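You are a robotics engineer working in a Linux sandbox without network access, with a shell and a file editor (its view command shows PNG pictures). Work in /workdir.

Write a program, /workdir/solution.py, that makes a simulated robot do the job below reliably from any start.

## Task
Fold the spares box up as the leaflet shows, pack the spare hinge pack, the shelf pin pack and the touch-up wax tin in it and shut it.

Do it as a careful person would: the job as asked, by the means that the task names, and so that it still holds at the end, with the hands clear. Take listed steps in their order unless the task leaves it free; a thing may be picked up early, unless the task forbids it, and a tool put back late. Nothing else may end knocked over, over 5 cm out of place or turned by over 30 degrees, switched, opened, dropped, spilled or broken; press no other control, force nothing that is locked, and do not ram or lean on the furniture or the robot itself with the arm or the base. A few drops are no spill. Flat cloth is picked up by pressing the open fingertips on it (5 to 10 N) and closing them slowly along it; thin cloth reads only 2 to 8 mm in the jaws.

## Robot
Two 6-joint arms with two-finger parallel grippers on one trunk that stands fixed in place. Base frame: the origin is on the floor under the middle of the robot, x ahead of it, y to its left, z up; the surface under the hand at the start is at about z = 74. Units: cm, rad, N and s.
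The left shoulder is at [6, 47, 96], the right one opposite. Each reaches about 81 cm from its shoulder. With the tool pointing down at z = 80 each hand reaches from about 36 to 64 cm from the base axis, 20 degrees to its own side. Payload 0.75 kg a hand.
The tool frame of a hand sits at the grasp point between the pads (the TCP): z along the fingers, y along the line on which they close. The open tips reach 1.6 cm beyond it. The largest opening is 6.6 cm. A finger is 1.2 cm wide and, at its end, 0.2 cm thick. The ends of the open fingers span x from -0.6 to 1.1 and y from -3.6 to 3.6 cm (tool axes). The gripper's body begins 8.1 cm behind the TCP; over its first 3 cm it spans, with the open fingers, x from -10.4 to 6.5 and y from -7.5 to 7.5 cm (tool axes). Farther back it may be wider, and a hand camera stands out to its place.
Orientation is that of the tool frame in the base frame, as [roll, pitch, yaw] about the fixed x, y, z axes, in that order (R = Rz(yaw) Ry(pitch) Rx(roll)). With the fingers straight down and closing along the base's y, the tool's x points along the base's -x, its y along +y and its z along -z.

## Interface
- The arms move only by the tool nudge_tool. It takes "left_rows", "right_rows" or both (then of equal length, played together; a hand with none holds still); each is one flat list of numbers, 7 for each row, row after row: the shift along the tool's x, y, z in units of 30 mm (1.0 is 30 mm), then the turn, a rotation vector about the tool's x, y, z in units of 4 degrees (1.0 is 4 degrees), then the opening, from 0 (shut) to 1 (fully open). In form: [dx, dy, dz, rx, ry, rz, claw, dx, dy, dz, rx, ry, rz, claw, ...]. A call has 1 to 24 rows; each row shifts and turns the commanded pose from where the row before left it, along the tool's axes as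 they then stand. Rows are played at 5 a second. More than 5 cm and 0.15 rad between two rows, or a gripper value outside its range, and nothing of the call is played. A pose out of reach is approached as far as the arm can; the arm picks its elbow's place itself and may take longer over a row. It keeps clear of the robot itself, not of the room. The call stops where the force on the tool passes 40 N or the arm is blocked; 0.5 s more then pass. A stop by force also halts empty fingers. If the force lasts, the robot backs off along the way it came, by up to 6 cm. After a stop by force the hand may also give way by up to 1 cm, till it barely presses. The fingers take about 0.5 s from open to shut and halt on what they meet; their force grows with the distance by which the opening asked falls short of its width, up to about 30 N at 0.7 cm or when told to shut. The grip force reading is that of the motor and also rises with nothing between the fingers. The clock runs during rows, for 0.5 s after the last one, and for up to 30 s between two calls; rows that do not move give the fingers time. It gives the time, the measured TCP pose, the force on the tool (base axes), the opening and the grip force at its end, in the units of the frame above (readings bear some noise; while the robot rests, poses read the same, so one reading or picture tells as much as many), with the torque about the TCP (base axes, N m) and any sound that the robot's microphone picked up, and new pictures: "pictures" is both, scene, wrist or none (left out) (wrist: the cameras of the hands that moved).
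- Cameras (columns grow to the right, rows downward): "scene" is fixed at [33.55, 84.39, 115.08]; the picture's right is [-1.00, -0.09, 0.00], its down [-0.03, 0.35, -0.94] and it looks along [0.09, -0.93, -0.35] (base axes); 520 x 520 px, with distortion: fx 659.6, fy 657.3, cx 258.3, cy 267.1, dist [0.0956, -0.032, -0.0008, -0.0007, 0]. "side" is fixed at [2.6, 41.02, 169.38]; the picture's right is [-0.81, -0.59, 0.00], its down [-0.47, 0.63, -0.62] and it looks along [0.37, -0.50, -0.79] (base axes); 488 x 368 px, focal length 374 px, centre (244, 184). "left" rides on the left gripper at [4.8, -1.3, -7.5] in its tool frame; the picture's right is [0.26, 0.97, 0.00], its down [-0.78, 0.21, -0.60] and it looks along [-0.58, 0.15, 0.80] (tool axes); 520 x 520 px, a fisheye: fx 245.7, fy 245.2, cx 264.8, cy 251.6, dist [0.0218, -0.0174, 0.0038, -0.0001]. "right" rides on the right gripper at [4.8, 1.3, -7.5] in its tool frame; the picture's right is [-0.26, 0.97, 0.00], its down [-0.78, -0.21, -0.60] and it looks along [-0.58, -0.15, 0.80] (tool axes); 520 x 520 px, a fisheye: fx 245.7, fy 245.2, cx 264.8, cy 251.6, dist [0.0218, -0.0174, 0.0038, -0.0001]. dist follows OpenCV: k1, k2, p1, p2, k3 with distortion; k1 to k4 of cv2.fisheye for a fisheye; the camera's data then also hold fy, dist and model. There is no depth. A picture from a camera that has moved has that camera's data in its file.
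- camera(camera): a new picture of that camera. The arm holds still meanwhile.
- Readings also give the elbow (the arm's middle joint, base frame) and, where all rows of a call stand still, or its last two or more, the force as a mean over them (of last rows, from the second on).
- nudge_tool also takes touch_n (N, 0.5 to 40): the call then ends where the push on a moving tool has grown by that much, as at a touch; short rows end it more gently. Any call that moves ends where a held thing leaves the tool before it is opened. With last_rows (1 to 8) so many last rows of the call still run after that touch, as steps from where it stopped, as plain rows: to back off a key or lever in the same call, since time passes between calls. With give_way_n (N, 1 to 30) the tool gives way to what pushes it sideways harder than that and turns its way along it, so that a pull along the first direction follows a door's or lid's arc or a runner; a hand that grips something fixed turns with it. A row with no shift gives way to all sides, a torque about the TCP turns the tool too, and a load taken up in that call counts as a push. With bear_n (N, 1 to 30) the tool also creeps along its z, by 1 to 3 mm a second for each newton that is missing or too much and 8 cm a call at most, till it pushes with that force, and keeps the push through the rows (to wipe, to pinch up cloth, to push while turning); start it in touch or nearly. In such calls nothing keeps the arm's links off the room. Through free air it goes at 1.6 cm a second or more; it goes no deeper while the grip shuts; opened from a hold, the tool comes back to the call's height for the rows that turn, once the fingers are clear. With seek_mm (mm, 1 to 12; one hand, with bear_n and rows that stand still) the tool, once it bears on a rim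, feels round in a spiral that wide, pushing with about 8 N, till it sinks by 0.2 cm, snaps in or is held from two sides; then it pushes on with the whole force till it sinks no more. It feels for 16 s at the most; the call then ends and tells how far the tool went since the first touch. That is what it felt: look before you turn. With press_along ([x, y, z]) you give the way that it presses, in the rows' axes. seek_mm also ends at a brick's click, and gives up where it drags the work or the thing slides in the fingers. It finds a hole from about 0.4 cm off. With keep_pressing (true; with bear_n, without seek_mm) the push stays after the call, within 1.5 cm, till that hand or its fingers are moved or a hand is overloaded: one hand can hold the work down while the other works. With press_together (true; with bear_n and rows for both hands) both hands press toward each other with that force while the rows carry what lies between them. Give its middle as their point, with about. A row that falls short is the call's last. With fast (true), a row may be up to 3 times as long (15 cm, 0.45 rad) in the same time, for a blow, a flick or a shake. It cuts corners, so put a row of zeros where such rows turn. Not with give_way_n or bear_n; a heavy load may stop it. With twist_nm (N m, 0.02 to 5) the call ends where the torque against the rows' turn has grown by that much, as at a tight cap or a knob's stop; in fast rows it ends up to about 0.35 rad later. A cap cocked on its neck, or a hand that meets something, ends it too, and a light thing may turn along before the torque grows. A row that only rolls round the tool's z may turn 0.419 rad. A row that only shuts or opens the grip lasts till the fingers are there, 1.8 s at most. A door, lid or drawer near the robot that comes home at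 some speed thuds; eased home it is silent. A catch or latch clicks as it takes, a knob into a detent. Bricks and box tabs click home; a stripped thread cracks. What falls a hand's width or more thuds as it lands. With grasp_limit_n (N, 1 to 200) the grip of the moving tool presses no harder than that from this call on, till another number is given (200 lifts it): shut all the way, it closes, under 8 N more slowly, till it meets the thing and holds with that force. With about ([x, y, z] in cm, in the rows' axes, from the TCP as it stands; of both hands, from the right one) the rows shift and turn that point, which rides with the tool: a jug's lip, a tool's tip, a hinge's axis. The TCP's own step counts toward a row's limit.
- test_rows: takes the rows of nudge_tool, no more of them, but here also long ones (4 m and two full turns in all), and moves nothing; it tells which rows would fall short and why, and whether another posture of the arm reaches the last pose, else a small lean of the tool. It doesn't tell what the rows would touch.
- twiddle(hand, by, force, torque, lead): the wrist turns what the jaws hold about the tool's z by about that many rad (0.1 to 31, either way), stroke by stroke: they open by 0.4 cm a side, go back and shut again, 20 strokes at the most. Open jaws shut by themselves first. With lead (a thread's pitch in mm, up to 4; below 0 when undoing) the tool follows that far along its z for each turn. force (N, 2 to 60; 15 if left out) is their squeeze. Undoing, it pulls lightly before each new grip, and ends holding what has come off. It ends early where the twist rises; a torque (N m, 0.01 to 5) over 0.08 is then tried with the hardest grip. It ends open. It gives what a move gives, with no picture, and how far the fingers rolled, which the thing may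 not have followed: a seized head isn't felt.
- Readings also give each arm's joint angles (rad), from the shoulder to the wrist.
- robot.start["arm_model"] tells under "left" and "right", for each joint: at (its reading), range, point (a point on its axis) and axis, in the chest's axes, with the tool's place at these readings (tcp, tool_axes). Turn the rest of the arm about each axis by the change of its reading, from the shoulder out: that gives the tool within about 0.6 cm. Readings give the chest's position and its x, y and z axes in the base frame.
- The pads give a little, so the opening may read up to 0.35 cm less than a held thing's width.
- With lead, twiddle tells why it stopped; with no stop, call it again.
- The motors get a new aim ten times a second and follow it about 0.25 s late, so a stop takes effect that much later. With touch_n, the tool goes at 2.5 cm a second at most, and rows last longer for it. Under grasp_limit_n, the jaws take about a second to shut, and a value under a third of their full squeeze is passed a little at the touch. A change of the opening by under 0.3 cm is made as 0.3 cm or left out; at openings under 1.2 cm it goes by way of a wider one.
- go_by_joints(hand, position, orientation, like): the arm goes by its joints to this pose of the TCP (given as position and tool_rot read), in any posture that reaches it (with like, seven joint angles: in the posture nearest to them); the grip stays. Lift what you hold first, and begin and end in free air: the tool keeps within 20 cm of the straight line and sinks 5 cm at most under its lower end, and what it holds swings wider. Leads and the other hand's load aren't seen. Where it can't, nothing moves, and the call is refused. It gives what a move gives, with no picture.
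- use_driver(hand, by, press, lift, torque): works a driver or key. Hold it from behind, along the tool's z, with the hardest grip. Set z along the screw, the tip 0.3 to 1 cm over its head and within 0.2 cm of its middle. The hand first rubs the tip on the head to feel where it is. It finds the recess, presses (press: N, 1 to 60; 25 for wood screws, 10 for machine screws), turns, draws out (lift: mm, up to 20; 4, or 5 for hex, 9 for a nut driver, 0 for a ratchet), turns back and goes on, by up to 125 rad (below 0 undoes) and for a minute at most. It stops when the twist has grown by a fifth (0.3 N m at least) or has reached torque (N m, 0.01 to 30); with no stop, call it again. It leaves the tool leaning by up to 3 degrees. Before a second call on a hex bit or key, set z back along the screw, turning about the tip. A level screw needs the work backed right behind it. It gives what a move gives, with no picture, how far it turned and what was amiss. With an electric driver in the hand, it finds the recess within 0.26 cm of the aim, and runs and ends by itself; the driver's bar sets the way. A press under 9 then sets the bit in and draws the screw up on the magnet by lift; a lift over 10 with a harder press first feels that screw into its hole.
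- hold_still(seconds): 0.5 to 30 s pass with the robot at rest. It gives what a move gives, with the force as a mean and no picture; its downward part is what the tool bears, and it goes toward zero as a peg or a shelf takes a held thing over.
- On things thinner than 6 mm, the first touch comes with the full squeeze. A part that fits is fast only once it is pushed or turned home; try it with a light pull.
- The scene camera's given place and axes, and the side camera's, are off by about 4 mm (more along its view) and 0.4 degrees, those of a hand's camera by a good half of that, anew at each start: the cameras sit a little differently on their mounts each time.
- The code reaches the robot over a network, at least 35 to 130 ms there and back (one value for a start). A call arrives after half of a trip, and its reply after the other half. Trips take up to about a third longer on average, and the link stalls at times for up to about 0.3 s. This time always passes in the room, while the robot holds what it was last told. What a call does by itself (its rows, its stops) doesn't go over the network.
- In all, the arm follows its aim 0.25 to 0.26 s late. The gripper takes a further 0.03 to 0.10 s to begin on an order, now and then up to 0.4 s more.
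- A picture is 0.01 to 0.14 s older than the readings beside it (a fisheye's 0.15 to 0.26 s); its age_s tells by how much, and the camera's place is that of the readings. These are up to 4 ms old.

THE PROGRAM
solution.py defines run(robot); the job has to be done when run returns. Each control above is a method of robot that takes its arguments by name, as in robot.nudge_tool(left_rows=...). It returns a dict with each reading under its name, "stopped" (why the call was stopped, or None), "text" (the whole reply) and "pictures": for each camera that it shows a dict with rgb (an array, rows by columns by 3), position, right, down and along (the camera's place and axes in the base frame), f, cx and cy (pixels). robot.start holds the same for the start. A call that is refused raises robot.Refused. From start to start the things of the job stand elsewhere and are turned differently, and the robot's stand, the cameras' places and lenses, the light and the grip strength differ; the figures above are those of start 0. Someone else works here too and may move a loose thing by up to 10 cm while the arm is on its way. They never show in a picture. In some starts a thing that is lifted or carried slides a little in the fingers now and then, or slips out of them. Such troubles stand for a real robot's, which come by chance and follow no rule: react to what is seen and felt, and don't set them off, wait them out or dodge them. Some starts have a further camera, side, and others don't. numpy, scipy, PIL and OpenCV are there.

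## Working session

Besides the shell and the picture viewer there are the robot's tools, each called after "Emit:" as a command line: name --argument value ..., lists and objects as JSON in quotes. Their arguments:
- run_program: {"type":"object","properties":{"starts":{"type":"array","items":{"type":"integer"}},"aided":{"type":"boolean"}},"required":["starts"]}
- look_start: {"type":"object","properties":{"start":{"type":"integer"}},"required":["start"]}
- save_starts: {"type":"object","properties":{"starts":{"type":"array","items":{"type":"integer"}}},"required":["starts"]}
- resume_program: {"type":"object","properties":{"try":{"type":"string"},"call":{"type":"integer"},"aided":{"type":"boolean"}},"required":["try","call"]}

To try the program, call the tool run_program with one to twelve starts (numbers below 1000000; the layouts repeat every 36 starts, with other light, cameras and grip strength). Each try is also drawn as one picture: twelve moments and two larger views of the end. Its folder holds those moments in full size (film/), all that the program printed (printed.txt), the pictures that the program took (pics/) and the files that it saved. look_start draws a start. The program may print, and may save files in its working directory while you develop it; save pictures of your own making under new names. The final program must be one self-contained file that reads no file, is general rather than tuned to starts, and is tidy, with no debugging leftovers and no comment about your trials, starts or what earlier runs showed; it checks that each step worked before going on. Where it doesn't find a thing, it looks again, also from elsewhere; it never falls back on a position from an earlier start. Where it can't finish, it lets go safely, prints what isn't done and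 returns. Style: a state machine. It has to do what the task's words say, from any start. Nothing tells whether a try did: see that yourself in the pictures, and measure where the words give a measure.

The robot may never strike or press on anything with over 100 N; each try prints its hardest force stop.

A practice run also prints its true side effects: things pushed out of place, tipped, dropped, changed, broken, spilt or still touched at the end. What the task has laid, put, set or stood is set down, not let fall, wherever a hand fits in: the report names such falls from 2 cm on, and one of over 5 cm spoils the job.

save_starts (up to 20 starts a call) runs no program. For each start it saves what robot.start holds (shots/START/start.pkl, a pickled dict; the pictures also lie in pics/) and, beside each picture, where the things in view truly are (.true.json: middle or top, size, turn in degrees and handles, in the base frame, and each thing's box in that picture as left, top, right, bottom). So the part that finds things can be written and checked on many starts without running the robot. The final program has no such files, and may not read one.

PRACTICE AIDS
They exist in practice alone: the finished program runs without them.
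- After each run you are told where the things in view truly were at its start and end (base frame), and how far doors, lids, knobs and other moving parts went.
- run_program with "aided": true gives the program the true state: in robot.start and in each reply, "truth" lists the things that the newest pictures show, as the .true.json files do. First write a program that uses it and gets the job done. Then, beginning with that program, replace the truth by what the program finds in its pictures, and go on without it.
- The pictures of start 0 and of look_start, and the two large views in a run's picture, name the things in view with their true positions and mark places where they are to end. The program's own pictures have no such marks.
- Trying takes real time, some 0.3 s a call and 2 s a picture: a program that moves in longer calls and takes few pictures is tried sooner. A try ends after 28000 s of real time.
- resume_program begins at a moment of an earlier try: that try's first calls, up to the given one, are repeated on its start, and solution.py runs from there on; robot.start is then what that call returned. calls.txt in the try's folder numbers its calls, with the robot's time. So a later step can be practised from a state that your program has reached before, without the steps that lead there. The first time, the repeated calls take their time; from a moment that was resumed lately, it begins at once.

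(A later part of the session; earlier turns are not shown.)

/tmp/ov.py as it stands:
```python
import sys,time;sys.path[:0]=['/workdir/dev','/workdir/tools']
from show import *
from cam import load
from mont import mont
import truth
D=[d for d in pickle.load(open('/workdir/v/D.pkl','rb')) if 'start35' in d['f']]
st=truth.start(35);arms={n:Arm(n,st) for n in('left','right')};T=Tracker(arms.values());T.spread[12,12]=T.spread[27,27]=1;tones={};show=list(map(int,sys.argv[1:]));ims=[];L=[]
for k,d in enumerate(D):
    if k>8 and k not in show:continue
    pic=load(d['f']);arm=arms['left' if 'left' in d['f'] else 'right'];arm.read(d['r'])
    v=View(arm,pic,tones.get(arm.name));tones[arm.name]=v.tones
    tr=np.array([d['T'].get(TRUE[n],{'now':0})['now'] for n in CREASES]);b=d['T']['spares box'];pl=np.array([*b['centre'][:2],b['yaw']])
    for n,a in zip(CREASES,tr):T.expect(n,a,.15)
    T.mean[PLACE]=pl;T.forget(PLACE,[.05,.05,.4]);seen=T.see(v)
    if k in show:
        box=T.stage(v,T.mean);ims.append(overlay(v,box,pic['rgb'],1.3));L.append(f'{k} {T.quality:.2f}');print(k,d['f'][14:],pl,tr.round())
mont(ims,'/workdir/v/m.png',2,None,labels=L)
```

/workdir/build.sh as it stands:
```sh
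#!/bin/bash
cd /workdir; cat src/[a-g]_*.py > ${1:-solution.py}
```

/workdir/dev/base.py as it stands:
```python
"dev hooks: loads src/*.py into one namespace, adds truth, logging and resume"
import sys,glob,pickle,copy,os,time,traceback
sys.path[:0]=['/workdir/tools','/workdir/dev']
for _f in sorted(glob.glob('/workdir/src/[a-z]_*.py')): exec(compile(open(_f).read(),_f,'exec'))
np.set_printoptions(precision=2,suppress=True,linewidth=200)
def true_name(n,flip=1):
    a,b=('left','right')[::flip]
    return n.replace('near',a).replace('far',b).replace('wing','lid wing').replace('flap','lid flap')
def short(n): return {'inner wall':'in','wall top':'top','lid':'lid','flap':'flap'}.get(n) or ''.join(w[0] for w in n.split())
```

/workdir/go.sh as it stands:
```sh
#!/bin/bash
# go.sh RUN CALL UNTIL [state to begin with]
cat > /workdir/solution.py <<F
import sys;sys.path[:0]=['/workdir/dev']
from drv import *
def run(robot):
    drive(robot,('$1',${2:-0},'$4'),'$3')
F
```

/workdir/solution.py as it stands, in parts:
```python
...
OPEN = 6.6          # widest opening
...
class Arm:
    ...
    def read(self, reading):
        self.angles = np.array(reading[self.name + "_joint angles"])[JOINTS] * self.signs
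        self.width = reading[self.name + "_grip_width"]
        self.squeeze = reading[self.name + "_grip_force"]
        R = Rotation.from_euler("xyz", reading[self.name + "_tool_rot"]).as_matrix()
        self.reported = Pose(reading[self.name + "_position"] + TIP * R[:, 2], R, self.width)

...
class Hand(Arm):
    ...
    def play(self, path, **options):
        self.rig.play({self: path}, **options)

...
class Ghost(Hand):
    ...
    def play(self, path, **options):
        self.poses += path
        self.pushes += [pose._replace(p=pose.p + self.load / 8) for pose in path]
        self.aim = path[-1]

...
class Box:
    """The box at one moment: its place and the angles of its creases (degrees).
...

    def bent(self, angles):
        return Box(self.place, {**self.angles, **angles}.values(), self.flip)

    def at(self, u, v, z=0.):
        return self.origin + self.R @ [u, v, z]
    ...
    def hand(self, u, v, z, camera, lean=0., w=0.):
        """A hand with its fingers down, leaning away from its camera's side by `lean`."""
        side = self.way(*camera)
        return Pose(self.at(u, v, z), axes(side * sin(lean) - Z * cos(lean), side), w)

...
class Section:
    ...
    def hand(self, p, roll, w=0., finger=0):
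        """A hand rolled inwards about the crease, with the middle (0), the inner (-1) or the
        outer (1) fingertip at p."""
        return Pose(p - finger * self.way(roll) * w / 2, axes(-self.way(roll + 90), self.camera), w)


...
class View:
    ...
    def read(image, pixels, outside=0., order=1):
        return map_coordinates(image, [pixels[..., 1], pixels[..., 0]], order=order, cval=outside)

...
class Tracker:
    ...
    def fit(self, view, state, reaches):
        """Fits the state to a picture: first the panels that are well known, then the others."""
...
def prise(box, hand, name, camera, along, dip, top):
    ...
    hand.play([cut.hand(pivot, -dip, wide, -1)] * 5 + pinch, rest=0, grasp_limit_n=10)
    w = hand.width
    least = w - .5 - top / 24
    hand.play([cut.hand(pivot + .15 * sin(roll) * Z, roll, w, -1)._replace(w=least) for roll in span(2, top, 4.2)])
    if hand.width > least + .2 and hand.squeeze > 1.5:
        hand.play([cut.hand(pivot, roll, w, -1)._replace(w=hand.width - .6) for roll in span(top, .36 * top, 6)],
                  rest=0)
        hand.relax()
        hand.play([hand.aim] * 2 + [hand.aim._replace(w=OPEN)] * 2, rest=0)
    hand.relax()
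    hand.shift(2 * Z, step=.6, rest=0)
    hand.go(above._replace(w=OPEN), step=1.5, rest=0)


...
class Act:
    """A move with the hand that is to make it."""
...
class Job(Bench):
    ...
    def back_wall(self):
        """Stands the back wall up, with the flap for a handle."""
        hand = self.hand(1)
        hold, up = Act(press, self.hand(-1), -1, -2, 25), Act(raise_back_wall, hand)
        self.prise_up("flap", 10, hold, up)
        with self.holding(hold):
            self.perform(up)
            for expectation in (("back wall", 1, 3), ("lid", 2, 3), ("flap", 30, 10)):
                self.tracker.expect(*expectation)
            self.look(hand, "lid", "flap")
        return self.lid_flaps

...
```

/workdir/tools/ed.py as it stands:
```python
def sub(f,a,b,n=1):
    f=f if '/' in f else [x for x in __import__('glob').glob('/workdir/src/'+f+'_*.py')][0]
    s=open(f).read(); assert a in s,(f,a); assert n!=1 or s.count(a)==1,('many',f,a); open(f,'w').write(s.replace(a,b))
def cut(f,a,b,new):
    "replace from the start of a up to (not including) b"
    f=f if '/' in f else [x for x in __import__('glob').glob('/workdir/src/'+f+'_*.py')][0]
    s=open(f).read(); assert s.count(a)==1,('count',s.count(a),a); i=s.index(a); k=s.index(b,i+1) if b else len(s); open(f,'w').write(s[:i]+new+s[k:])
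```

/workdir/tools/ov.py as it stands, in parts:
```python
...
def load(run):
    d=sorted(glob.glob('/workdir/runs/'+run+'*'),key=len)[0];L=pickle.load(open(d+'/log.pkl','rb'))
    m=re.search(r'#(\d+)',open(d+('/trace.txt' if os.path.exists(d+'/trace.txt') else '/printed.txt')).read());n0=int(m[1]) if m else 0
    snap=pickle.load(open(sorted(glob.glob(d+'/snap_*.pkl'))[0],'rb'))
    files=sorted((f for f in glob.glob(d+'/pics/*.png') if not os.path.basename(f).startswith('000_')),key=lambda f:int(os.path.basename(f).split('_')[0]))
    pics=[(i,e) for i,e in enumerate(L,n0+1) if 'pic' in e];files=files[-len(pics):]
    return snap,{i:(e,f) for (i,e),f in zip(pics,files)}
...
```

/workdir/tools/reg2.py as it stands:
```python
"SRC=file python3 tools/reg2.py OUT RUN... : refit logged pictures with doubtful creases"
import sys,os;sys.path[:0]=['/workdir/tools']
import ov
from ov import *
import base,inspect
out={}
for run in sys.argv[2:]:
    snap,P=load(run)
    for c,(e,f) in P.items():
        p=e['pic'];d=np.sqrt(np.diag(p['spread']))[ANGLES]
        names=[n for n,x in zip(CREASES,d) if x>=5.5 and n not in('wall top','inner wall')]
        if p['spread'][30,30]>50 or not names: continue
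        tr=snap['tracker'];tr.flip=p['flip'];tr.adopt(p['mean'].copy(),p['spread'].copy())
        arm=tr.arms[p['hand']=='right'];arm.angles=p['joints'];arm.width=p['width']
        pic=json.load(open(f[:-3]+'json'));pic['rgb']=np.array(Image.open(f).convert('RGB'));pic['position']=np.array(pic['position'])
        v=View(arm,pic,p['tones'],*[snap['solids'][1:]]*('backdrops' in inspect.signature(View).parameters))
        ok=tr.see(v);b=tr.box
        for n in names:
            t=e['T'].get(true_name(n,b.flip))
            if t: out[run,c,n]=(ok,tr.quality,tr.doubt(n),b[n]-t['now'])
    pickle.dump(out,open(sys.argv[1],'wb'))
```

```bash
cd /workdir && sed -i "s#for _f in sorted(glob.glob('/workdir/src/\[a-z\]_\*.py'))#for _f in sorted(glob.glob(os.environ.get('SRC','/workdir/src/[a-z]_*.py')))#" dev/base.py && export OMP_NUM_THREADS=1 OPENBLAS_NUM_THREADS=1 && R="130_start172 125_start158 130_start173 130_start177 130_start169 130_start179 125_start164 130_start176" && (SRC=/workdir/cand_130.py timeout 400 python3 tools/reg2.py /tmp/old.pkl $R > /tmp/o.txt 2>&1 & timeout 400 python3 tools/reg2.py /tmp/new.pkl $R > /tmp/n.txt 2>&1; wait); cat /tmp/o.txt /tmp/n.txt; cat > tools/cmp2.py <<'E'
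import pickle,numpy as np
o,n=(pickle.load(open(f'/tmp/{k}.pkl','rb')) for k in('old','new'))
K=[k for k in o if k in n]
for name,d in(('old',o),('new',n)):
    kn=[d[k][3] for k in K if d[k][0] and d[k][2]<3];print(name,len(K),'ok',sum(d[k][0] for k in K),'known',len(kn),'>5:',sum(abs(np.array(kn))>5),'>10:',sum(abs(np.array(kn))>10))
for k in K:
    a,b=o[k],n[k];ka,kb=a[0] and a[2]<3,b[0] and b[2]<3
    if ka!=kb or a[0]!=b[0] or kb and abs(b[3])>5: print(k,'old %d q%.2f d%.0f e%.0f'%a,' new %d q%.2f d%.0f e%.0f'%b)
E
python3 tools/cmp2.py
```

```text
old 891 ok 815 known 307 >5: 2 >10: 0
new 891 ok 824 known 317 >5: 2 >10: 1
('130_start172', 469, 'far front ear') old 1 q0.85 d6 e1  new 1 q0.84 d2 e1
('130_start172', 773, 'flap') old 1 q0.66 d2 e8  new 1 q0.62 d3 e10
('130_start172', 962, 'lid') old 1 q0.60 d6 e4  new 1 q0.68 d1 e-0
('130_start172', 965, 'lid') old 1 q0.64 d6 e4  new 1 q0.84 d1 e0
('130_start172', 968, 'lid') old 1 q0.65 d6 e4  new 1 q0.85 d1 e0
('130_start172', 978, 'back wall') old 0 q0.51 d15 e8  new 1 q0.70 d2 e1
('130_start172', 978, 'lid') old 0 q0.51 d18 e2  new 1 q0.70 d3 e-1
('130_start172', 978, 'flap') old 0 q0.51 d20 e7  new 1 q0.70 d5 e-1
('130_start172', 1017, 'lid') old 1 q0.63 d6 e4  new 1 q0.72 d1 e-0
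('130_start172', 1020, 'lid') old 1 q0.66 d6 e4  new 1 q0.85 d1 e0
('130_start172', 1023, 'lid') old 1 q0.67 d6 e4  new 1 q0.87 d1 e0
('130_start172', 1072, 'lid') old 0 q0.32 d6 e6  new 1 q0.69 d6 e6
('130_start172', 1072, 'flap') old 0 q0.32 d12 e-0  new 1 q0.69 d12 e-0
('130_start172', 1072, 'near front ear') old 0 q0.32 d6 e0  new 1 q0.69 d6 e0
('130_start172', 1072, 'far front ear') old 0 q0.32 d6 e0  new 1 q0.69 d6 e0
('130_start172', 1075, 'lid') old 1 q0.63 d6 e6  new 1 q0.70 d1 e0
('130_start172', 1078, 'lid') old 1 q0.66 d6 e5  new 1 q0.84 d1 e0
('130_start172', 1081, 'lid') old 1 q0.67 d6 e5  new 1 q0.84 d1 e0
('130_start172', 1091, 'back wall') old 1 q0.57 d5 e-2  new 1 q0.65 d2 e1
('125_start158', 527, 'flap') old 0 q0.55 d10 e14  new 1 q0.56 d7 e12
('125_start158', 683, 'flap') old 0 q0.50 d10 e-7  new 1 q0.61 d5 e4
('125_start158', 856, 'flap') old 1 q0.57 d1 e-1  new 1 q0.67 d5 e-3
('125_start158', 859, 'lid') old 1 q0.60 d6 e4  new 1 q0.79 d1 e1
('125_start158', 862, 'lid') old 1 q0.60 d6 e4  new 1 q0.78 d1 e1
('125_start158', 874, 'back wall') old 0 q0.55 d15 e8  new 1 q0.67 d5 e1
('125_start158', 874, 'lid') old 0 q0.55 d18 e2  new 1 q0.67 d18 e2
('125_start158', 874, 'flap') old 0 q0.55 d20 e5  new 1 q0.67 d20 e5
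('125_start158', 922, 'lid') old 0 q0.54 d6 e6  new 1 q0.62 d1 e2
('125_start158', 922, 'flap') old 0 q0.54 d12 e1  new 1 q0.62 d12 e1
('130_start173', 905, 'lid') old 1 q0.58 d2 e1  new 1 q0.68 d6 e4
('130_start173', 916, 'lid') old 1 q0.69 d2 e9  new 1 q0.70 d2 e9
('130_start173', 920, 'flap') old 1 q0.55 d28 e-18  new 0 q0.54 d28 e-18
('130_start173', 920, 'near front ear') old 1 q0.55 d6 e0  new 0 q0.54 d6 e0
('130_start173', 920, 'far front ear') old 1 q0.55 d6 e0  new 0 q0.54 d6 e0
('130_start177', 315, 'far back ear') old 1 q0.86 d2 e0  new 1 q0.85 d6 e-4
('130_start177', 440, 'front wall') old 1 q0.58 d5 e-1  new 0 q0.44 d6 e2
('130_start169', 239, 'near front ear') old 1 q0.85 d3 e-2  new 1 q0.84 d12 e-9
('130_start169', 411, 'front wall') old 1 q0.55 d5 e0  new 0 q0.51 d6 e-0
('130_start179', 856, 'lid') old 1 q0.65 d2 e1  new 1 q0.74 d5 e7
('125_start164', 589, 'far wing') old 1 q0.68 d2 e3  new 1 q0.66 d5 e4
```

```bash
cd /workdir && PYTHONPATH=tools python3 - <<'E'
from ed import *
sub('e','''        hand.play([hand.aim] * 2 + [hand.aim._replace(w=OPEN)] * 2, rest=0)
''','''        clear = hand.aim._replace(p=hand.aim.p + .3 * Z)
        hand.play([hand.aim] + [clear] * 2 + [clear._replace(w=OPEN)] * 2, rest=0)
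''')
sub('g','''Act(press, self.hand(-1), -1, -2, 25)''','''Act(press, self.hand(-1), -1, -2, 25, 14)''')
E
./go.sh 0 0 none; cat solution.py | head -20
```

```text
import sys;sys.path[:0]=['/workdir/dev']
from drv import *
def run(robot):
    drive(robot,('0',0,''),'none')
```

Emit:
run_program --starts '[172,175,173,177]' --aided true

```text
start 172: the program ran to its end; ended at 2165 s after 975 calls; force stops 0; side effects: none; picture: runs/131_start172/film.png
truly, at the start (base frame, cm): spares box middle [35.5, -9.3, 74.1], turned -4.0 degrees; spare hinge pack middle [50.3, -45.3, 75.2], turned 134.0 degrees; spares box inside top [35.5, -9.2, 74.3], turned -4.0 degrees; shelf pin pack middle [30.2, -36.9, 75.1], turned -112.0 degrees; touch-up wax tin middle [58.2, 34.5, 75.2], turned 99.0 degrees; spares box inner wall middle [34.3, -26.5, 74.1], turned to -0.0 degrees (shut 90.0, open 0.0); spares box wall top middle [34.5, -23.6, 74.1], turned to -0.0 degrees (shut 90.0, open 0.0); spares box left back ear middle [24.0, 2.8, 74.1], turned to 0.0 degrees (shut 90.0, open 0.0); spares box back wall middle [36.3, 2.0, 74.1], turned to -0.0 degrees (shut 90.0, open 0.0); spares box front wall middle [34.7, -20.6, 74.1], turned to -0.0 degrees (shut 90.0, open 0.0); spares box right front ear middle [47.0, -21.4, 74.1], turned to -0.0 degrees (shut 90.0, open 0.0); spares box left lid wing middle [25.8, 13.9, 74.1], turned to 0.0 degrees (shut 90.0, open 0.0); spares box left side middle [23.2, -8.5, 74.1], turned to 0.0 degrees (shut 90.0, open 0.0); spares box lid middle [37.0, 12.8, 74.1], turned to 0.0 degrees (shut 90.0, open 0.0); spares box left front ear middle [22.5, -19.7, 74.1], turned to -0.0 degrees (shut 90.0, open 0.0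); spares box right back ear middle [48.6, 1.1, 74.1], turned to 0.0 degrees (shut 90.0, open 0.0)
truly, at the end (base frame, cm): spares box middle [38.4, -7.6, 74.1], turned -4.0 degrees; spare hinge pack middle [42.0, -7.8, 75.5], turned -94.0 degrees; spares box inside top [38.4, -7.4, 74.3], turned -4.0 degrees; shelf pin pack middle [34.2, -10.7, 75.4], turned -94.0 degrees; touch-up wax tin middle [34.8, -3.9, 75.5], turned 28.0 degrees; spares box wall top middle [37.8, -15.9, 79.5], turned to 82.4 degrees (shut 90.0, open 0.0); spares box left front ear middle [31.1, -15.4, 76.8], turned to 89.6 degrees (shut 90.0, open 0.0); spares box front wall middle [37.8, -16.2, 76.8], turned to 89.5 degrees (shut 90.0, open 0.0); spares box inner wall middle [37.8, -15.5, 76.9], turned to 96.8 degrees (shut 90.0, open 0.0); spares box lid flap middle [37.8, -15.1, 76.9], turned to 86.5 degrees (shut 90.0, open 0.0); spares box right front ear middle [44.5, -16.4, 76.8], turned to 89.6 degrees (shut 90.0, open 0.0); spares box lid middle [38.5, -6.8, 79.3], turned to 93.3 degrees (shut 90.0, open 0.0); spares box left side middle [28.8, -6.8, 76.8], turned to 89.5 degrees (shut 90.0, open 0.0); spares box left lid wing middle [29.4, -6.5, 77.2], turned to 93.7 degrees (shut 90.0, open 0.0); spares box right lid wing middle [47.4, -7.8, 77.2], turned to 95.6 degrees (shut 90.0, open 0.0); spares box right side middle [48.1, -8.3, 76.8], turned to 89.5 degrees (shut 90.0, open 0.0)
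truly, parts that move: spares box inner wall turns from 90 (shut) to 0 (open) degrees: -0 at the start, -0 to 109.5 on the way, 96.8 at the end; spares box wall top turns from 90 (shut) to 0 (open) degrees: -0 at the start, -1.1 to 105.1 on the way, 82.4 at the end; spares box left back ear turns from 90 (shut) to 0 (open) degrees: 0 at the start, -56.1 to 146.9 on the way, 89.6 at the end; spares box back wall turns from 90 (shut) to 0 (open) degrees: -0 at the start, -0.5 to 90.5 on the way, 87.7 at the end; spares box front wall turns from 90 (shut) to 0 (open) degrees: -0 at the start, -0.2 to 90.5 on the way, 89.5 at the end; spares box right front ear turns from 90 (shut) to 0 (open) degrees: -0 at the start, -60 to 145.7 on the way, 89.6 at the end; spares box left lid wing turns from 90 (shut) to 0 (open) degrees: 0 at the start, 0 to 157.3 on the way, 93.7 at the end; spares box left side turns from 90 (shut) to 0 (open) degrees: 0 at the start, 0 to 154 on the way, 89.5 at the end
END 975 147 gap -3

start 175: the program ran to its end; ended at 1981 s after 892 calls; force stops 0; side effects: none; picture: runs/131_start175/film.png
truly, at the start (base frame, cm): spares box middle [40.2, -14.3, 74.1], turned 22.0 degrees; spare hinge pack middle [41.9, -41.9, 75.2], turned 178.0 degrees; spares box inside top [40.2, -14.2, 74.3], turned 22.0 degrees; shelf pin pack middle [28.8, -44.1, 75.1], turned 62.0 degrees; touch-up wax tin middle [45.2, 26.3, 75.2], turned -97.0 degrees; spares box back wall middle [36.1, -3.8, 74.1], turned to -0.0 degrees (shut 90.0, open 0.0); spares box lid middle [32.1, 6.2, 74.1], turned to 0.0 degrees (shut 90.0, open 0.0); spares box left back ear middle [24.7, -8.4, 74.1], turned to 0.0 degrees (shut 90.0, open 0.0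); spares box left lid wing middle [21.5, 2.4, 74.1], turned to 0.0 degrees (shut 90.0, open 0.0); spares box lid flap middle [28.2, 15.8, 74.1], turned to 0.0 degrees (shut 90.0, open 0.0); spares box right lid wing middle [42.4, 10.7, 74.1], turned to 0.0 degrees (shut 90.0, open 0.0); spares box left side middle [28.8, -18.9, 74.1], turned to 0.0 degrees (shut 90.0, open 0.0); spares box right back ear middle [47.5, 0.7, 74.1], turned to 0.0 degrees (shut 90.0, open 0.0); spares box left front ear middle [33.0, -29.3, 74.1], turned to -0.0 degrees (shut 90.0, open 0.0); spares box inner wall middle [46.6, -30.4, 74.1], turned to -0.0 degrees (shut 90.0, open 0.0); spares box right side middle [51.7, -9.8, 74.1], turned to 0.0 degrees (shut 90.0, open 0.0)
truly, at the end (base frame, cm): spares box middle [36.3, -7.2, 74.1], turned 7.0 degrees; spare hinge pack middle [39.9, -6.3, 75.5], turned -83.0 degrees; spares box inside top [36.3, -7.1, 74.3], turned 7.0 degrees; shelf pin pack middle [32.8, -11.1, 75.4], turned 97.0 degrees; touch-up wax tin middle [32.1, -4.0, 75.5], turned 154.0 degrees; spares box wall top middle [37.3, -15.5, 79.5], turned to 84.3 degrees (shut 90.0, open 0.0); spares box left front ear middle [30.6, -16.3, 76.8], turned to 89.6 degrees (shut 90.0, open 0.0); spares box front wall middle [37.4, -15.9, 76.8], turned to 89.5 degrees (shut 90.0, open 0.0); spares box inner wall middle [37.3, -15.2, 76.9], turned to 94.9 degrees (shut 90.0, open 0.0); spares box lid flap middle [37.2, -14.7, 76.8], turned to 85.9 degrees (shut 90.0, open 0.0); spares box left side middle [26.7, -8.4, 76.8], turned to 89.6 degrees (shut 90.0, open 0.0); spares box left lid wing middle [27.2, -7.9, 77.2], turned to 90.3 degrees (shut 90.0, open 0.0); spares box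 lid middle [36.3, -6.5, 79.2], turned to 93.9 degrees (shut 90.0, open 0.0); spares box right lid wing middle [45.2, -5.8, 77.2], turned to 95.5 degrees (shut 90.0, open 0.0); spares box back wall middle [35.3, 1.5, 76.8], turned to 87.7 degrees (shut 90.0, open 0.0); spares box right side middle [46.0, -6.1, 76.8], turned to 89.5 degrees (shut 90.0, open 0.0)
truly, parts that move: spares box back wall turns from 90 (shut) to 0 (open) degrees: -0 at the start, -0.4 to 90.5 on the way, 87.7 at the end; spares box lid turns from 90 (shut) to 0 (open) degrees: 0 at the start, -1.5 to 93.9 on the way, 93.9 at the end; spares box left back ear turns from 90 (shut) to 0 (open) degrees: 0 at the start, -47.1 to 145.4 on the way, 89.5 at the end; spares box left lid wing turns from 90 (shut) to 0 (open) degrees: 0 at the start, 0 to 151.8 on the way, 90.3 at the end; spares box lid flap turns from 90 (shut) to 0 (open) degrees: 0 at the start, -11.6 to 126.9 on the way, 85.9 at the end; spares box right lid wing turns from 90 (shut) to 0 (open) degrees: 0 at the start, 0 to 161 on the way, 95.5 at the end; spares box left side turns from 90 (shut) to 0 (open) degrees: 0 at the start, 0 to 151.4 on the way, 89.6 at the end; spares box right back ear turns from 90 (shut) to 0 (open) degrees: 0 at the start, -27.1 to 146.1 on the way, 89.5 at the end
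END 892 133 gap 0

start 173: the program ran to its end; ended at 2047 s after 949 calls; force stops 0; side effects: none; picture: runs/131_start173/film.png
truly, at the start (base frame, cm): spares box middle [37.7, -8.2, 74.1], turned 24.0 degrees; spare hinge pack middle [42.0, -37.6, 75.2], turned -15.0 degrees; spares box inside top [37.6, -8.0, 74.3], turned 24.0 degrees; shelf pin pack middle [36.9, -47.5, 75.1], turned -21.0 degrees; touch-up wax tin middle [57.3, 35.6, 75.2], turned -146.0 degrees; spares box back wall middle [33.0, 2.1, 74.1], turned to -0.0 degrees (shut 90.0, open 0.0); spares box right back ear middle [44.2, 7.1, 74.1], turned to 0.0 degrees (shut 90.0, open 0.0); spares box lid middle [28.6, 12.0, 74.1], turned to 0.0 degrees (shut 90.0, open 0.0); spares box inner wall middle [44.8, -23.9, 74.1], turned to -0.0 degrees (shut 90.0, open 0.0); spares box right lid wing middle [38.7, 16.9, 74.1], turned to 0.0 degrees (shut 90.0, open 0.0); spares box wall top middle [43.6, -21.2, 74.1], turned to -0.0 degrees (shut 90.0, open 0.0); spares box left back ear middle [21.8, -3.0, 74.1], turned to 0.0 degrees (shut 90.0, open 0.0); spares box right side middle [48.9, -3.1, 74.1], turned to 0.0 degrees (shut 90.0, open 0.0); spares box front wall middle [42.3, -18.5, 74.1], turned to -0.0 degrees (shut 90.0, open 0.0); spares box left front ear middle [31.1, -23.5, 74.1], turned to -0.0 degrees (shut 90.0, open 0.0); spares box left lid wing middle [18.2, 7.6, 74.1], turned to 0.0 degrees (shut 90.0, open 0.0)
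truly, at the end (base frame, cm): spares box middle [38.9, -8.1, 74.1], turned -7.0 degrees; spare hinge pack middle [42.3, -8.2, 75.5], turned 84.0 degrees; spares box inside top [38.9, -8.0, 74.3], turned -7.0 degrees; shelf pin pack middle [34.7, -10.9, 75.4], turned 84.0 degrees; touch-up wax tin middle [35.7, -3.7, 75.5], turned 145.0 degrees; spares box wall top middle [37.9, -16.4, 79.5], turned to 82.1 degrees (shut 90.0, open 0.0); spares box left front ear middle [31.2, -15.6, 76.8], turned to 89.6 degrees (shut 90.0, open 0.0); spares box front wall middle [37.8, -16.8, 76.8], turned to 89.5 degrees (shut 90.0, open 0.0); spares box inner wall middle [37.9, -16.1, 76.9], turned to 97.1 degrees (shut 90.0, open 0.0); spares box lid flap middle [38.0, -15.6, 76.7], turned to 85.7 degrees (shut 90.0, open 0.0); spares box right front ear middle [44.6, -17.2, 76.8], turned to 89.6 degrees (shut 90.0, open 0.0); spares box lid middle [39.0, -7.4, 79.2], turned to 94.1 degrees (shut 90.0, open 0.0); spares box left side middle [29.3, -7.0, 76.8], turned to 89.6 degrees (shut 90.0, open 0.0); spares box left lid wing middle [29.8, -6.6, 77.1], turned to 90.6 degrees (shut 90.0, open 0.0); spares box right lid wing middle [47.8, -8.8, 77.1], turned to 96.7 degrees (shut 90.0, open 0.0); spares box right side middle [48.5, -9.3, 76.8], turned to 89.6 degrees (shut 90.0, open 0.0)
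truly, parts that move: spares box back wall turns from 90 (shut) to 0 (open) degrees: -0 at the start, -0.3 to 90.5 on the way, 87.7 at the end; spares box right back ear turns from 90 (shut) to 0 (open) degrees: 0 at the start, -57.8 to 147.9 on the way, 89.5 at the end; spares box lid turns from 90 (shut) to 0 (open) degrees: 0 at the start, -2.2 to 94.1 on the way, 94.1 at the end; spares box inner wall turns from 90 (shut) to 0 (open) degrees: -0 at the start, -0 to 109.5 on the way, 97.1 at the end; spares box right lid wing turns from 90 (shut) to 0 (open) degrees: 0 at the start, 0 to 162.2 on the way, 96.7 at the end; spares box wall top turns from 90 (shut) to 0 (open) degrees: -0 at the start, -0.4 to 105.8 on the way, 82.1 at the end; spares box left back ear turns from 90 (shut) to 0 (open) degrees: 0 at the start, -53.5 to 144.5 on the way, 89.5 at the end; spares box right side turns from 90 (shut) to 0 (open) degrees: 0 at the start, 0 to 154.8 on the way, 89.6 at the end
ears: can't make out the near front ear
END 949 144 gap -2

start 177: the program ran to its end; ended at 1896 s after 883 calls; force stops 1, the hardest at 40 N; side effects: none; picture: runs/131_start177/film.png
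truly, at the start (base frame, cm): spares box middle [39.3, -18.6, 74.1], turned -22.0 degrees; spare hinge pack middle [48.6, -56.2, 75.2], turned 52.0 degrees; spares box inside top [39.3, -18.4, 74.3], turned -22.0 degrees; shelf pin pack middle [33.6, -41.7, 75.1], turned -19.0 degrees; touch-up wax tin middle [37.3, 23.2, 75.2], turned -111.0 degrees; spares box left back ear middle [32.0, -3.6, 74.1], turned to 0.0 degrees (shut 90.0, open 0.0); spares box left side middle [27.8, -14.0, 74.1], turned to 0.0 degrees (shut 90.0, open 0.0); spares box left lid wing middle [37.1, 6.4, 74.1], turned to 0.0 degrees (shut 90.0, open 0.0); spares box back wall middle [43.4, -8.1, 74.1], turned to -0.0 degrees (shut 90.0, open 0.0); spares box lid middle [47.4, 2.0, 74.1], turned to 0.0 degrees (shut 90.0, open 0.0); spares box left front ear middle [23.7, -24.5, 74.1], turned to -0.0 degrees (shut 90.0, open 0.0); spares box inner wall middle [32.9, -34.6, 74.1], turned to -0.0 degrees (shut 90.0, open 0.0); spares box wall top middle [33.9, -31.9, 74.1], turned to -0.0 degrees (shut 90.0, open 0.0); spares box front wall middle [35.1, -29.1, 74.1], turned to -0.0 degrees (shut 90.0, open 0.0); spares box right front ear middle [46.5, -33.6, 74.1], turned to -0.0 degrees (shut 90.0, open 0.0); spares box right back ear middle [54.8, -12.7, 74.1], turned to 0.0 degrees (shut 90.0, open 0.0)
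truly, at the end (base frame, cm): spares box middle [38.2, -6.9, 74.1], turned -2.0 degrees; spare hinge pack middle [41.8, -6.8, 75.5], turned 87.0 degrees; spares box inside top [38.2, -6.7, 74.3], turned -2.0 degrees; shelf pin pack middle [34.2, -10.0, 75.4], turned 87.0 degrees; touch-up wax tin middle [34.7, -2.8, 75.5], turned -177.0 degrees; spares box wall top middle [37.8, -15.2, 79.5], turned to 82.5 degrees (shut 90.0, open 0.0); spares box left front ear middle [31.1, -14.9, 76.8], turned to 89.6 degrees (shut 90.0, open 0.0); spares box front wall middle [37.8, -15.5, 76.8], turned to 89.5 degrees (shut 90.0, open 0.0); spares box inner wall middle [37.8, -14.8, 76.9], turned to 96.6 degrees (shut 90.0, open 0.0); spares box lid flap middle [37.9, -14.4, 76.8], turned to 86.0 degrees (shut 90.0, open 0.0); spares box right front ear middle [44.6, -15.5, 76.8], turned to 89.6 degrees (shut 90.0, open 0.0); spares box lid middle [38.2, -6.2, 79.2], turned to 93.8 degrees (shut 90.0, open 0.0); spares box left side middle [28.5, -6.5, 76.8], turned to 89.5 degrees (shut 90.0, open 0.0); spares box left lid wing middle [29.0, -6.0, 77.2], turned to 90.1 degrees (shut 90.0, open 0.0); spares box right lid wing middle [47.3, -6.8, 77.2], turned to 91.1 degrees (shut 90.0, open 0.0); spares box right side middle [47.8, -7.3, 76.8], turned to 89.5 degrees (shut 90.0, open 0.0)
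truly, parts that move: spares box left back ear turns from 90 (shut) to 0 (open) degrees: 0 at the start, -50.1 to 142.4 on the way, 89.5 at the end; spares box left side turns from 90 (shut) to 0 (open) degrees: 0 at the start, 0 to 152.3 on the way, 89.5 at the end; spares box left lid wing turns from 90 (shut) to 0 (open) degrees: 0 at the start, 0 to 152 on the way, 90.1 at the end; spares box back wall turns from 90 (shut) to 0 (open) degrees: -0 at the start, -0.3 to 90.5 on the way, 87.7 at the end; spares box lid turns from 90 (shut) to 0 (open) degrees: 0 at the start, -1.5 to 93.8 on the way, 93.8 at the end; spares box left front ear turns from 90 (shut) to 0 (open) degrees: -0 at the start, -50.2 to 147.6 on the way, 89.6 at the end; spares box inner wall turns from 90 (shut) to 0 (open) degrees: -0 at the start, -0 to 109.4 on the way, 96.6 at the end; spares box wall top turns from 90 (shut) to 0 (open) degrees: -0 at the start, -0.8 to 106.9 on the way, 82.5 at the end
back_wall: stopped in row 9 (left hand): the force on the tool passed its limit at 40 N (the readings are from after the stop); the commanded pose is now the measured one
END 883 129 gap 0
```

```bash
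cd /workdir && ./build.sh && cp solution.py cand_132.py
awk 'length>120' solution.py | wc -l; grep -n "truth\|open(\|pickle\|/workdir" solution.py | head
python3 - <<'E'
import ast,re,collections
s=open('/workdir/solution.py').read();t=ast.parse(s)
words=collections.Counter(re.findall(r'[A-Za-z_]\w*',s))
defs=set()
for n in ast.walk(t):
    if isinstance(n,(ast.FunctionDef,ast.ClassDef)): defs.add(n.name)
    elif isinstance(n,ast.Name) and isinstance(n.ctx,ast.Store): defs.add(n.id)
    elif isinstance(n,ast.alias): defs.add((n.asname or n.name).split('.')[0])
    elif isinstance(n,ast.Attribute) and isinstance(n.ctx,ast.Store): defs.add(n.attr)
print('used once:',[d for d in defs if words[d]<2])
for f in ast.walk(t):
    if isinstance(f,ast.FunctionDef):
        st={n.id for n in ast.walk(f) if isinstance(n,ast.Name) and isinstance(n.ctx,ast.Store)}
        ld={n.id for n in ast.walk(f) if isinstance(n,ast.Name) and isinstance(n.ctx,ast.Load)}
        if st-ld-{'_'}: print(f.name,'unused',st-ld-{'_'})
ns={};exec(compile(s,'s','exec'),ns);print('run' in ns,len(s.splitlines()))
E
head -5 solution.py; grep -n "self.quality\|\.bent(" solution.py; grep -h FAULT runs/131_start17[37]/trace.txt | cut -c1-330
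```

```text
0
used once: ['run', '__getitem__']
True 2500
import copy
import itertools
import re
from collections import Counter, namedtuple
from contextlib import contextmanager, suppress
909:        self.quality = fit.quality
#319 FAULT can't make out the near front ear ['ears:214', 'fold_to:171', 'look:37', 'look:216']
#490 FAULT stopped in row 9 (left hand): the force on the tool passed its limit at 40 N (the readings are from after the stop); the commanded pose is now the mea ['back_wall:269', 'prise_up:151', 'perform:44', 'perform:230', 'prise:101', 'play:260', 'play:376']
```

```bash
cd /workdir && grep -ln "\.bent(" dev/*.py tools/*.py; PYTHONPATH=tools python3 - <<'E'
from ed import *
sub('b','''    def bent(self, angles):
        return Box(self.place, {**self.angles, **angles}.values(), self.flip)

''','')
E
cat >> dev/base.py <<'E'
Box.bent=lambda s,a:Box(s.place,{**s.angles,**a}.values(),s.flip)
E
cat > build.sh <<'E'
#!/bin/bash
cd /workdir; cat src/[a-g]_*.py | grep -v '^        self.quality = fit.quality$' > ${1:-solution.py}
E
./build.sh && cp solution.py cand_132.py && python3 - <<'E'
import ast,re
s=open('/workdir/solution.py').read();t=ast.parse(s)
loads={n.attr for n in ast.walk(t) if isinstance(n,ast.Attribute) and isinstance(n.ctx,ast.Load)}
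names={n.id for n in ast.walk(t) if isinstance(n,ast.Name) and isinstance(n.ctx,ast.Load)}
for c in t.body:
    if isinstance(c,ast.ClassDef):
        print(c.name,[f.name for f in c.body if isinstance(f,ast.FunctionDef) and f.name not in loads and not f.name.startswith('__')],
              {n.attr for n in ast.walk(c) if isinstance(n,ast.Attribute) and isinstance(n.ctx,ast.Store)}-loads)
    elif isinstance(c,ast.FunctionDef) and c.name not in names: print('unused',c.name)
ns={};exec(compile(s,'s','exec'),ns);print('ok')
E
grep -n "quality" solution.py | cut -c1-140; grep -n "#" solution.py | grep -iv "^[0-9]*: *# ---" | cut -c1-150 | head -60
```

```text
tools/flapin.py
Fault [] set()
Arm [] set()
Hand [] set()
Ghost [] set()
Rig [] set()
Shape [] set()
Box [] set()
Section [] set()
View [] set()
Tracker [] set()
Solid [] set()
Item [] set()
Act [] set()
Bench [] set()
Job [] set()
unused run
ok
709:Fit = namedtuple("Fit", "quality support state spread seen")
878:        quality = (support.sum() / (expected.sum() + 10) - max(0, surprise - 60) / 300
880:        return Fit(quality, support.sum(), state, spread, seen)
898:        if fit.quality < .7 and reach:
904:            far = far._replace(quality=(far.quality - .04) * (far.support > 50))
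905:            fit = max(fit, near, far, key=lambda f: f.quality)
906:        if fit.quality > .55:
908:        return fit.quality > .55
2049:        fit, flip = max(trials, key=lambda trial: trial[0].quality)
2050:        if fit.quality > .65:
2053:        return fit.quality > .65
54:TIP = 1.6           # from the TCP to the fingertips
55:OPEN = 6.6          # widest opening
56:REACH = 59.         # from shoulder to wrist, with the elbow still well bent
58:SOFTNESS = np.array([.003, .002, .003, .008, .008, .01])    # rad per N m
59:STICTION = np.array([.002, .014, .008, .003, .003, .005])   # rad by which a joint trails
61:# p: the point between the fingertips, R: the tool's axes, w: the opening
119:        self.offset = np.zeros(6)       # true joint angles less those that are read
120:        self.stand = np.zeros(3)        # how far the arm truly stands from where it is said to
121:        self.heading = np.zeros(6)      # the way each joint last moved
122:        self.load = np.zeros(3)         # the force that the hand is to exert
123:        self.borne = np.zeros(3)        # the force that it has been exerting
124:        self.trim = np.zeros(3)         # added to the aim where the hand has been found to lag
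128:        self.meant = self.angles        # the joint angles last aimed at
299:        self.poses, self.pushes = [], []    # the latter lie as far beyond as it takes to exert the load
382:TABLE = 74.         # height of the table
383:CARD = .28          # thickness of the card
429:# MOVES[i, k]: whether panel k goes along when panel i is folded
583:        self.card = (least - wood * most) / (1 - wood)      # 1 on lit card, 0 on wood and cut edges
587:        # 1 for card and paper, -1 for wood and 0 where nothing can be seen
657:    band = -CARD * (face * across).sum(1) * view.focus[0] / distance[:, 0]     # its width in pixels
662:    brink = (facing[:, 0] < 0) & (face[:, 2] > .5) & (np.abs(backdrop) < .4)    # a lit top before a dim wall
663:    faint = ~cut & (np.isfinite(beyond) | (points[:, 2] < TABLE + .6))          # these may be lost in shadow
705:SURE = 3            # degrees of doubt under which a crease's angle counts as known
706:UNSURE = 5          # and from which it has to be searched for
707:PARTNERS = {"front wall": "inner wall", "back wall": "lid"}     # walls that are best told by what they carry
944:PLATFORM = Solid((X, 17 * X), (Z, 83.3 * Z), (-Z, 78.3 * Z))      # on which the arms stand
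946:# corners of the gripper's rail, wrist, fisheye and camera mount, in tool axes from the tips
1110:# Each move takes the box as last seen and a hand, and begins and ends in free air. `end` is -1 for
1111:# the hand that works from the front wall's end of the box and 1 for the one at the lid's end.
1113:DOUBLED = 1.7       # the front wall and the inner wall count as folded together under this thickness
1485:EYE = np.array([4.8, 0, -9.1])      # about where a hand's camera is, in tool axes from the tips
1486:CRAMPED = 26.                       # this near its shoulder, an arm is too stiff for work on the table
1487:SLIDE = 2.2                         # how far an item may slide down in the fingers and still be held
1488:HOME = np.array([38., -4, 0])       # where the box is within easy reach of both hands
1548:        self.views = {}         # each hand's newest picture
1549:        self.holders = set()    # the hands that are holding the box
```

Emit:
run_program --starts '[180,181,182,183,184,185,186,187,188,189,190,191]' --aided false

```text
start 180: the program ran to its end; ended at 1960 s after 905 calls; force stops 0; side effects: none; picture: runs/132_start180/film.png
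truly, at the start (base frame, cm): spares box middle [44.1, -24.0, 74.1], turned 4.0 degrees; spare hinge pack middle [53.8, -55.8, 75.2], turned -105.0 degrees; spares box inside top [44.1, -23.9, 74.3], turned 4.0 degrees; shelf pin pack middle [34.1, -53.1, 75.1], turned -107.0 degrees; touch-up wax tin middle [52.5, 31.9, 75.2], turned 135.0 degrees; spares box left lid wing middle [31.5, -2.3, 74.1], turned to 0.0 degrees (shut 90.0, open 0.0); spares box left back ear middle [31.1, -13.6, 74.1], turned to 0.0 degrees (shut 90.0, open 0.0); spares box lid middle [42.7, -2.0, 74.1], turned to 0.0 degrees (shut 90.0, open 0.0); spares box lid flap middle [42.1, 8.4, 74.1], turned to 0.0 degrees (shut 90.0, open 0.0); spares box back wall middle [43.4, -12.7, 74.1], turned to -0.0 degrees (shut 90.0, open 0.0); spares box inner wall middle [45.2, -41.3, 74.1], turned to -0.0 degrees (shut 90.0, open 0.0); spares box wall top middle [45.0, -38.3, 74.1], turned to -0.0 degrees (shut 90.0, open 0.0); spares box left front ear middle [32.5, -36.0, 74.1], turned to -0.0 degrees (shut 90.0, open 0.0); spares box front wall middle [44.8, -35.3, 74.1], turned to -0.0 degrees (shut 90.0, open 0.0); spares box left side middle [31.8, -24.8, 74.1], turned to 0.0 degrees (shut 90.0, open 0.0); spares box right lid wing middle [53.9, -0.9, 74.1], turned to 0.0 degrees (shut 90.0, open 0.0)
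truly, at the end (base frame, cm): spares box middle [38.5, -7.4, 74.1], turned -7.0 degrees; spare hinge pack middle [42.0, -8.1, 75.5], turned -97.0 degrees; spares box inside top [38.5, -7.2, 74.3], turned -7.0 degrees; shelf pin pack middle [34.4, -10.2, 75.4], turned -97.0 degrees; touch-up wax tin middle [35.3, -3.2, 75.5], turned 25.0 degrees; spares box wall top middle [37.6, -15.7, 79.5], turned to 83.1 degrees (shut 90.0, open 0.0); spares box left front ear middle [30.9, -14.9, 76.8], turned to 89.6 degrees (shut 90.0, open 0.0); spares box front wall middle [37.5, -16.0, 76.8], turned to 89.5 degrees (shut 90.0, open 0.0); spares box inner wall middle [37.6, -15.3, 76.9], turned to 96.1 degrees (shut 90.0, open 0.0); spares box lid flap middle [37.6, -14.9, 76.7], turned to 85.7 degrees (shut 90.0, open 0.0); spares box right front ear middle [44.2, -16.5, 76.8], turned to 89.6 degrees (shut 90.0, open 0.0); spares box lid middle [38.6, -6.7, 79.2], turned to 94.1 degrees (shut 90.0, open 0.0); spares box left side middle [28.9, -6.3, 76.8], turned to 89.6 degrees (shut 90.0, open 0.0); spares box left lid wing middle [29.5, -5.9, 77.1], turned to 92.6 degrees (shut 90.0, open 0.0); spares box right side middle [48.1, -8.5, 76.8], turned to 89.6 degrees (shut 90.0, open 0.0); spares box right lid wing middle [47.7, -8.0, 77.1], turned to 90.5 degrees (shut 90.0, open 0.0)
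truly, parts that move: spares box left lid wing turns from 90 (shut) to 0 (open) degrees: 0 at the start, 0 to 156.1 on the way, 92.6 at the end; spares box left back ear turns from 90 (shut) to 0 (open) degrees: 0 at the start, -47.1 to 141.9 on the way, 89.5 at the end; spares box lid turns from 90 (shut) to 0 (open) degrees: 0 at the start, -2.6 to 94.1 on the way, 94.1 at the end; spares box lid flap turns from 90 (shut) to 0 (open) degrees: 0 at the start, -12.3 to 124 on the way, 85.7 at the end; spares box back wall turns from 90 (shut) to 0 (open) degrees: -0 at the start, -0.3 to 90.5 on the way, 87.7 at the end; spares box inner wall turns from 90 (shut) to 0 (open) degrees: -0 at the start, -0 to 109.4 on the way, 96.1 at the end; spares box wall top turns from 90 (shut) to 0 (open) degrees: -0 at the start, -0.6 to 107.4 on the way, 83.1 at the end; spares box left front ear turns from 90 (shut) to 0 (open) degrees: -0 at the start, -47.1 to 144.4 on the way, 89.6 at the end

start 181: the program ran to its end; ended at 2229 s after 1068 calls; force stops 0; side effects: none; picture: runs/132_start181/film.png
truly, at the start (base frame, cm): spares box middle [33.0, 1.0, 74.1], turned 14.0 degrees; spare hinge pack middle [36.8, -39.1, 75.2], turned -2.0 degrees; spares box inside top [33.0, 1.2, 74.3], turned 14.0 degrees; shelf pin pack middle [39.2, -27.0, 75.1], turned 11.0 degrees; touch-up wax tin middle [54.0, 29.0, 75.2], turned 139.0 degrees; spares box right back ear middle [42.3, 14.8, 74.1], turned to 0.0 degrees (shut 90.0, open 0.0); spares box back wall middle [30.3, 12.0, 74.1], turned to -0.0 degrees (shut 90.0, open 0.0); spares box right lid wing middle [38.6, 25.5, 74.1], turned to 0.0 degrees (shut 90.0, open 0.0); spares box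 right side middle [45.0, 3.9, 74.1], turned to 0.0 degrees (shut 90.0, open 0.0); spares box lid middle [27.8, 22.5, 74.1], turned to 0.0 degrees (shut 90.0, open 0.0); box leaflet middle [60.7, -1.7, 87.3], turned -88.0 degrees; spares box left back ear middle [18.4, 9.0, 74.1], turned to 0.0 degrees (shut 90.0, open 0.0); spares box right front ear middle [47.6, -7.0, 74.1], turned to -0.0 degrees (shut 90.0, open 0.0); spares box left lid wing middle [16.8, 20.1, 74.1], turned to 0.0 degrees (shut 90.0, open 0.0); spares box lid flap middle [25.3, 32.5, 74.1], turned to 0.0 degrees (shut 90.0, open 0.0); spares box inner wall middle [37.1, -15.8, 74.1], turned to -0.0 degrees (shut 90.0, open 0.0)
truly, at the end (base frame, cm): spares box middle [38.6, -4.3, 74.1], turned 0.0 degrees; spare hinge pack middle [42.3, -4.4, 75.5], turned 90.0 degrees; spares box inside top [38.6, -4.2, 74.3], turned 0.0 degrees; shelf pin pack middle [34.7, -7.6, 75.4], turned 91.0 degrees; touch-up wax tin middle [34.9, -0.9, 75.5], turned 60.0 degrees; spares box wall top middle [38.6, -12.7, 79.5], turned to 80.4 degrees (shut 90.0, open 0.0); spares box left front ear middle [31.9, -12.7, 76.8], turned to 89.6 degrees (shut 90.0, open 0.0); spares box front wall middle [38.6, -13.0, 76.8], turned to 89.5 degrees (shut 90.0, open 0.0); spares box inner wall middle [38.6, -12.3, 77.0], turned to 98.7 degrees (shut 90.0, open 0.0); spares box lid flap middle [38.6, -11.8, 76.8], turned to 86.1 degrees (shut 90.0, open 0.0); spares box right front ear middle [45.3, -12.7, 76.8], turned to 89.6 degrees (shut 90.0, open 0.0); spares box left side middle [28.9, -4.3, 76.8], turned to 89.5 degrees (shut 90.0, open 0.0); spares box left lid wing middle [29.4, -3.9, 77.2], turned to 90.8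 degrees (shut 90.0, open 0.0); spares box left back ear middle [31.8, 4.0, 76.8], turned to 89.5 degrees (shut 90.0, open 0.0); spares box lid middle [38.6, -3.6, 79.2], turned to 93.7 degrees (shut 90.0, open 0.0); spares box back wall middle [38.6, 4.4, 76.8], turned to 87.7 degrees (shut 90.0, open 0.0)
truly, parts that move: spares box right back ear turns from 90 (shut) to 0 (open) degrees: 0 at the start, -71.6 to 147.8 on the way, 89.5 at the end; spares box back wall turns from 90 (shut) to 0 (open) degrees: -0 at the start, -0.5 to 90.5 on the way, 87.7 at the end; spares box right lid wing turns from 90 (shut) to 0 (open) degrees: 0 at the start, 0 to 159 on the way, 94.5 at the end; spares box right side turns from 90 (shut) to 0 (open) degrees: 0 at the start, 0 to 158.8 on the way, 89.9 at the end; spares box lid turns from 90 (shut) to 0 (open) degrees: 0 at the start, -1.6 to 93.7 on the way, 93.7 at the end; spares box left back ear turns from 90 (shut) to 0 (open) degrees: 0 at the start, -51.9 to 142.7 on the way, 89.5 at the end; spares box right front ear turns from 90 (shut) to 0 (open) degrees: -0 at the start, -71.6 to 144.1 on the way, 89.6 at the end; spares box left lid wing turns from 90 (shut) to 0 (open) degrees: 0 at the start, 0 to 152.8 on the way, 90.8 at the end

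start 182: the program ran to its end; ended at 1806 s after 852 calls; force stops 0; side effects: none; picture: runs/132_start182/film.png
truly, at the start (base frame, cm): spares box middle [32.0, -4.3, 74.1], turned -6.0 degrees; spare hinge pack middle [53.2, -35.4, 75.2], turned 42.0 degrees; spares box inside top [32.0, -4.2, 74.3], turned -6.0 degrees; shelf pin pack middle [33.8, -33.3, 75.1], turned 161.0 degrees; touch-up wax tin middle [40.3, 37.0, 75.2], turned -53.0 degrees; spares box right front ear middle [43.0, -16.8, 74.1], turned to -0.0 degrees (shut 90.0, open 0.0); spares box inner wall middle [30.1, -21.5, 74.1], turned to -0.0 degrees (shut 90.0, open 0.0); spares box wall top middle [30.4, -18.6, 74.1], turned to -0.0 degrees (shut 90.0, open 0.0); spares box front wall middle [30.7, -15.6, 74.1], turned to -0.0 degrees (shut 90.0, open 0.0); spares box back wall middle [33.2, 6.9, 74.1], turned to -0.0 degrees (shut 90.0, open 0.0); spares box left back ear middle [20.9, 8.2, 74.1], turned to 0.0 degrees (shut 90.0, open 0.0); spares box lid middle [34.3, 17.7, 74.1], turned to 0.0 degrees (shut 90.0, open 0.0); spares box left side middle [19.7, -3.0, 74.1], turned to 0.0 degrees (shut 90.0, open 0.0); spares box left lid wing middle [23.1, 19.2, 74.1], turned to 0.0 degrees (shut 90.0, open 0.0); spares box right side middle [44.2, -5.6, 74.1], turned to 0.0 degrees (shut 90.0, open 0.0); spares box right back ear middle [45.4, 5.5, 74.1], turned to 0.0 degrees (shut 90.0, open 0.0)
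truly, at the end (base frame, cm): spares box middle [37.9, -5.0, 74.1], turned 0.0 degrees; spare hinge pack middle [41.3, -4.5, 75.5], turned 90.0 degrees; spares box inside top [37.9, -4.8, 74.3], turned 0.0 degrees; shelf pin pack middle [34.1, -8.6, 75.4], turned -90.0 degrees; touch-up wax tin middle [34.0, -0.9, 75.5], turned -133.0 degrees; spares box wall top middle [37.9, -13.3, 79.5], turned to 86.0 degrees (shut 90.0, open 0.0); spares box left front ear middle [31.1, -13.3, 76.8], turned to 89.6 degrees (shut 90.0, open 0.0); spares box front wall middle [37.9, -13.7, 76.8], turned to 89.5 degrees (shut 90.0, open 0.0); spares box inner wall middle [37.9, -13.0, 76.9], turned to 93.3 degrees (shut 90.0, open 0.0); spares box lid flap middle [37.9, -12.5, 76.8], turned to 86.0 degrees (shut 90.0, open 0.0); spares box right front ear middle [44.6, -13.4, 76.8], turned to 89.6 degrees (shut 90.0, open 0.0); spares box left side middle [28.2, -5.0, 76.8], turned to 89.5 degrees (shut 90.0, open 0.0); spares box left lid wing middle [28.7, -4.5, 77.2], turned to 90.8 degrees (shut 90.0, open 0.0); spares box lid middle [37.9, -4.3, 79.2], turned to 93.8 degrees (shut 90.0, open 0.0); spares box left back ear middle [31.2, 3.4, 76.8], turned to 89.5 degrees (shut 90.0, open 0.0); spares box back wall middle [37.9, 3.8, 76.8], turned to 87.7 degrees (shut 90.0, open 0.0)
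truly, parts that move: spares box right front ear turns from 90 (shut) to 0 (open) degrees: -0 at the start, -48.8 to 142.9 on the way, 89.6 at the end; spares box inner wall turns from 90 (shut) to 0 (open) degrees: -0 at the start, -0 to 109 on the way, 93.3 at the end; spares box wall top turns from 90 (shut) to 0 (open) degrees: -0 at the start, -0.6 to 111.8 on the way, 86 at the end; spares box front wall turns from 90 (shut) to 0 (open) degrees: -0 at the start, -0.2 to 90.5 on the way, 89.5 at the end; spares box back wall turns from 90 (shut) to 0 (open) degrees: -0 at the start, -0.8 to 90.5 on the way, 87.7 at the end; spares box left back ear turns from 90 (shut) to 0 (open) degrees: 0 at the start, -58.4 to 142.6 on the way, 89.5 at the end; spares box lid turns from 90 (shut) to 0 (open) degrees: 0 at the start, -1.7 to 93.8 on the way, 93.8 at the end; spares box left side turns from 90 (shut) to 0 (open) degrees: 0 at the start, 0 to 154.7 on the way, 89.5 at the end

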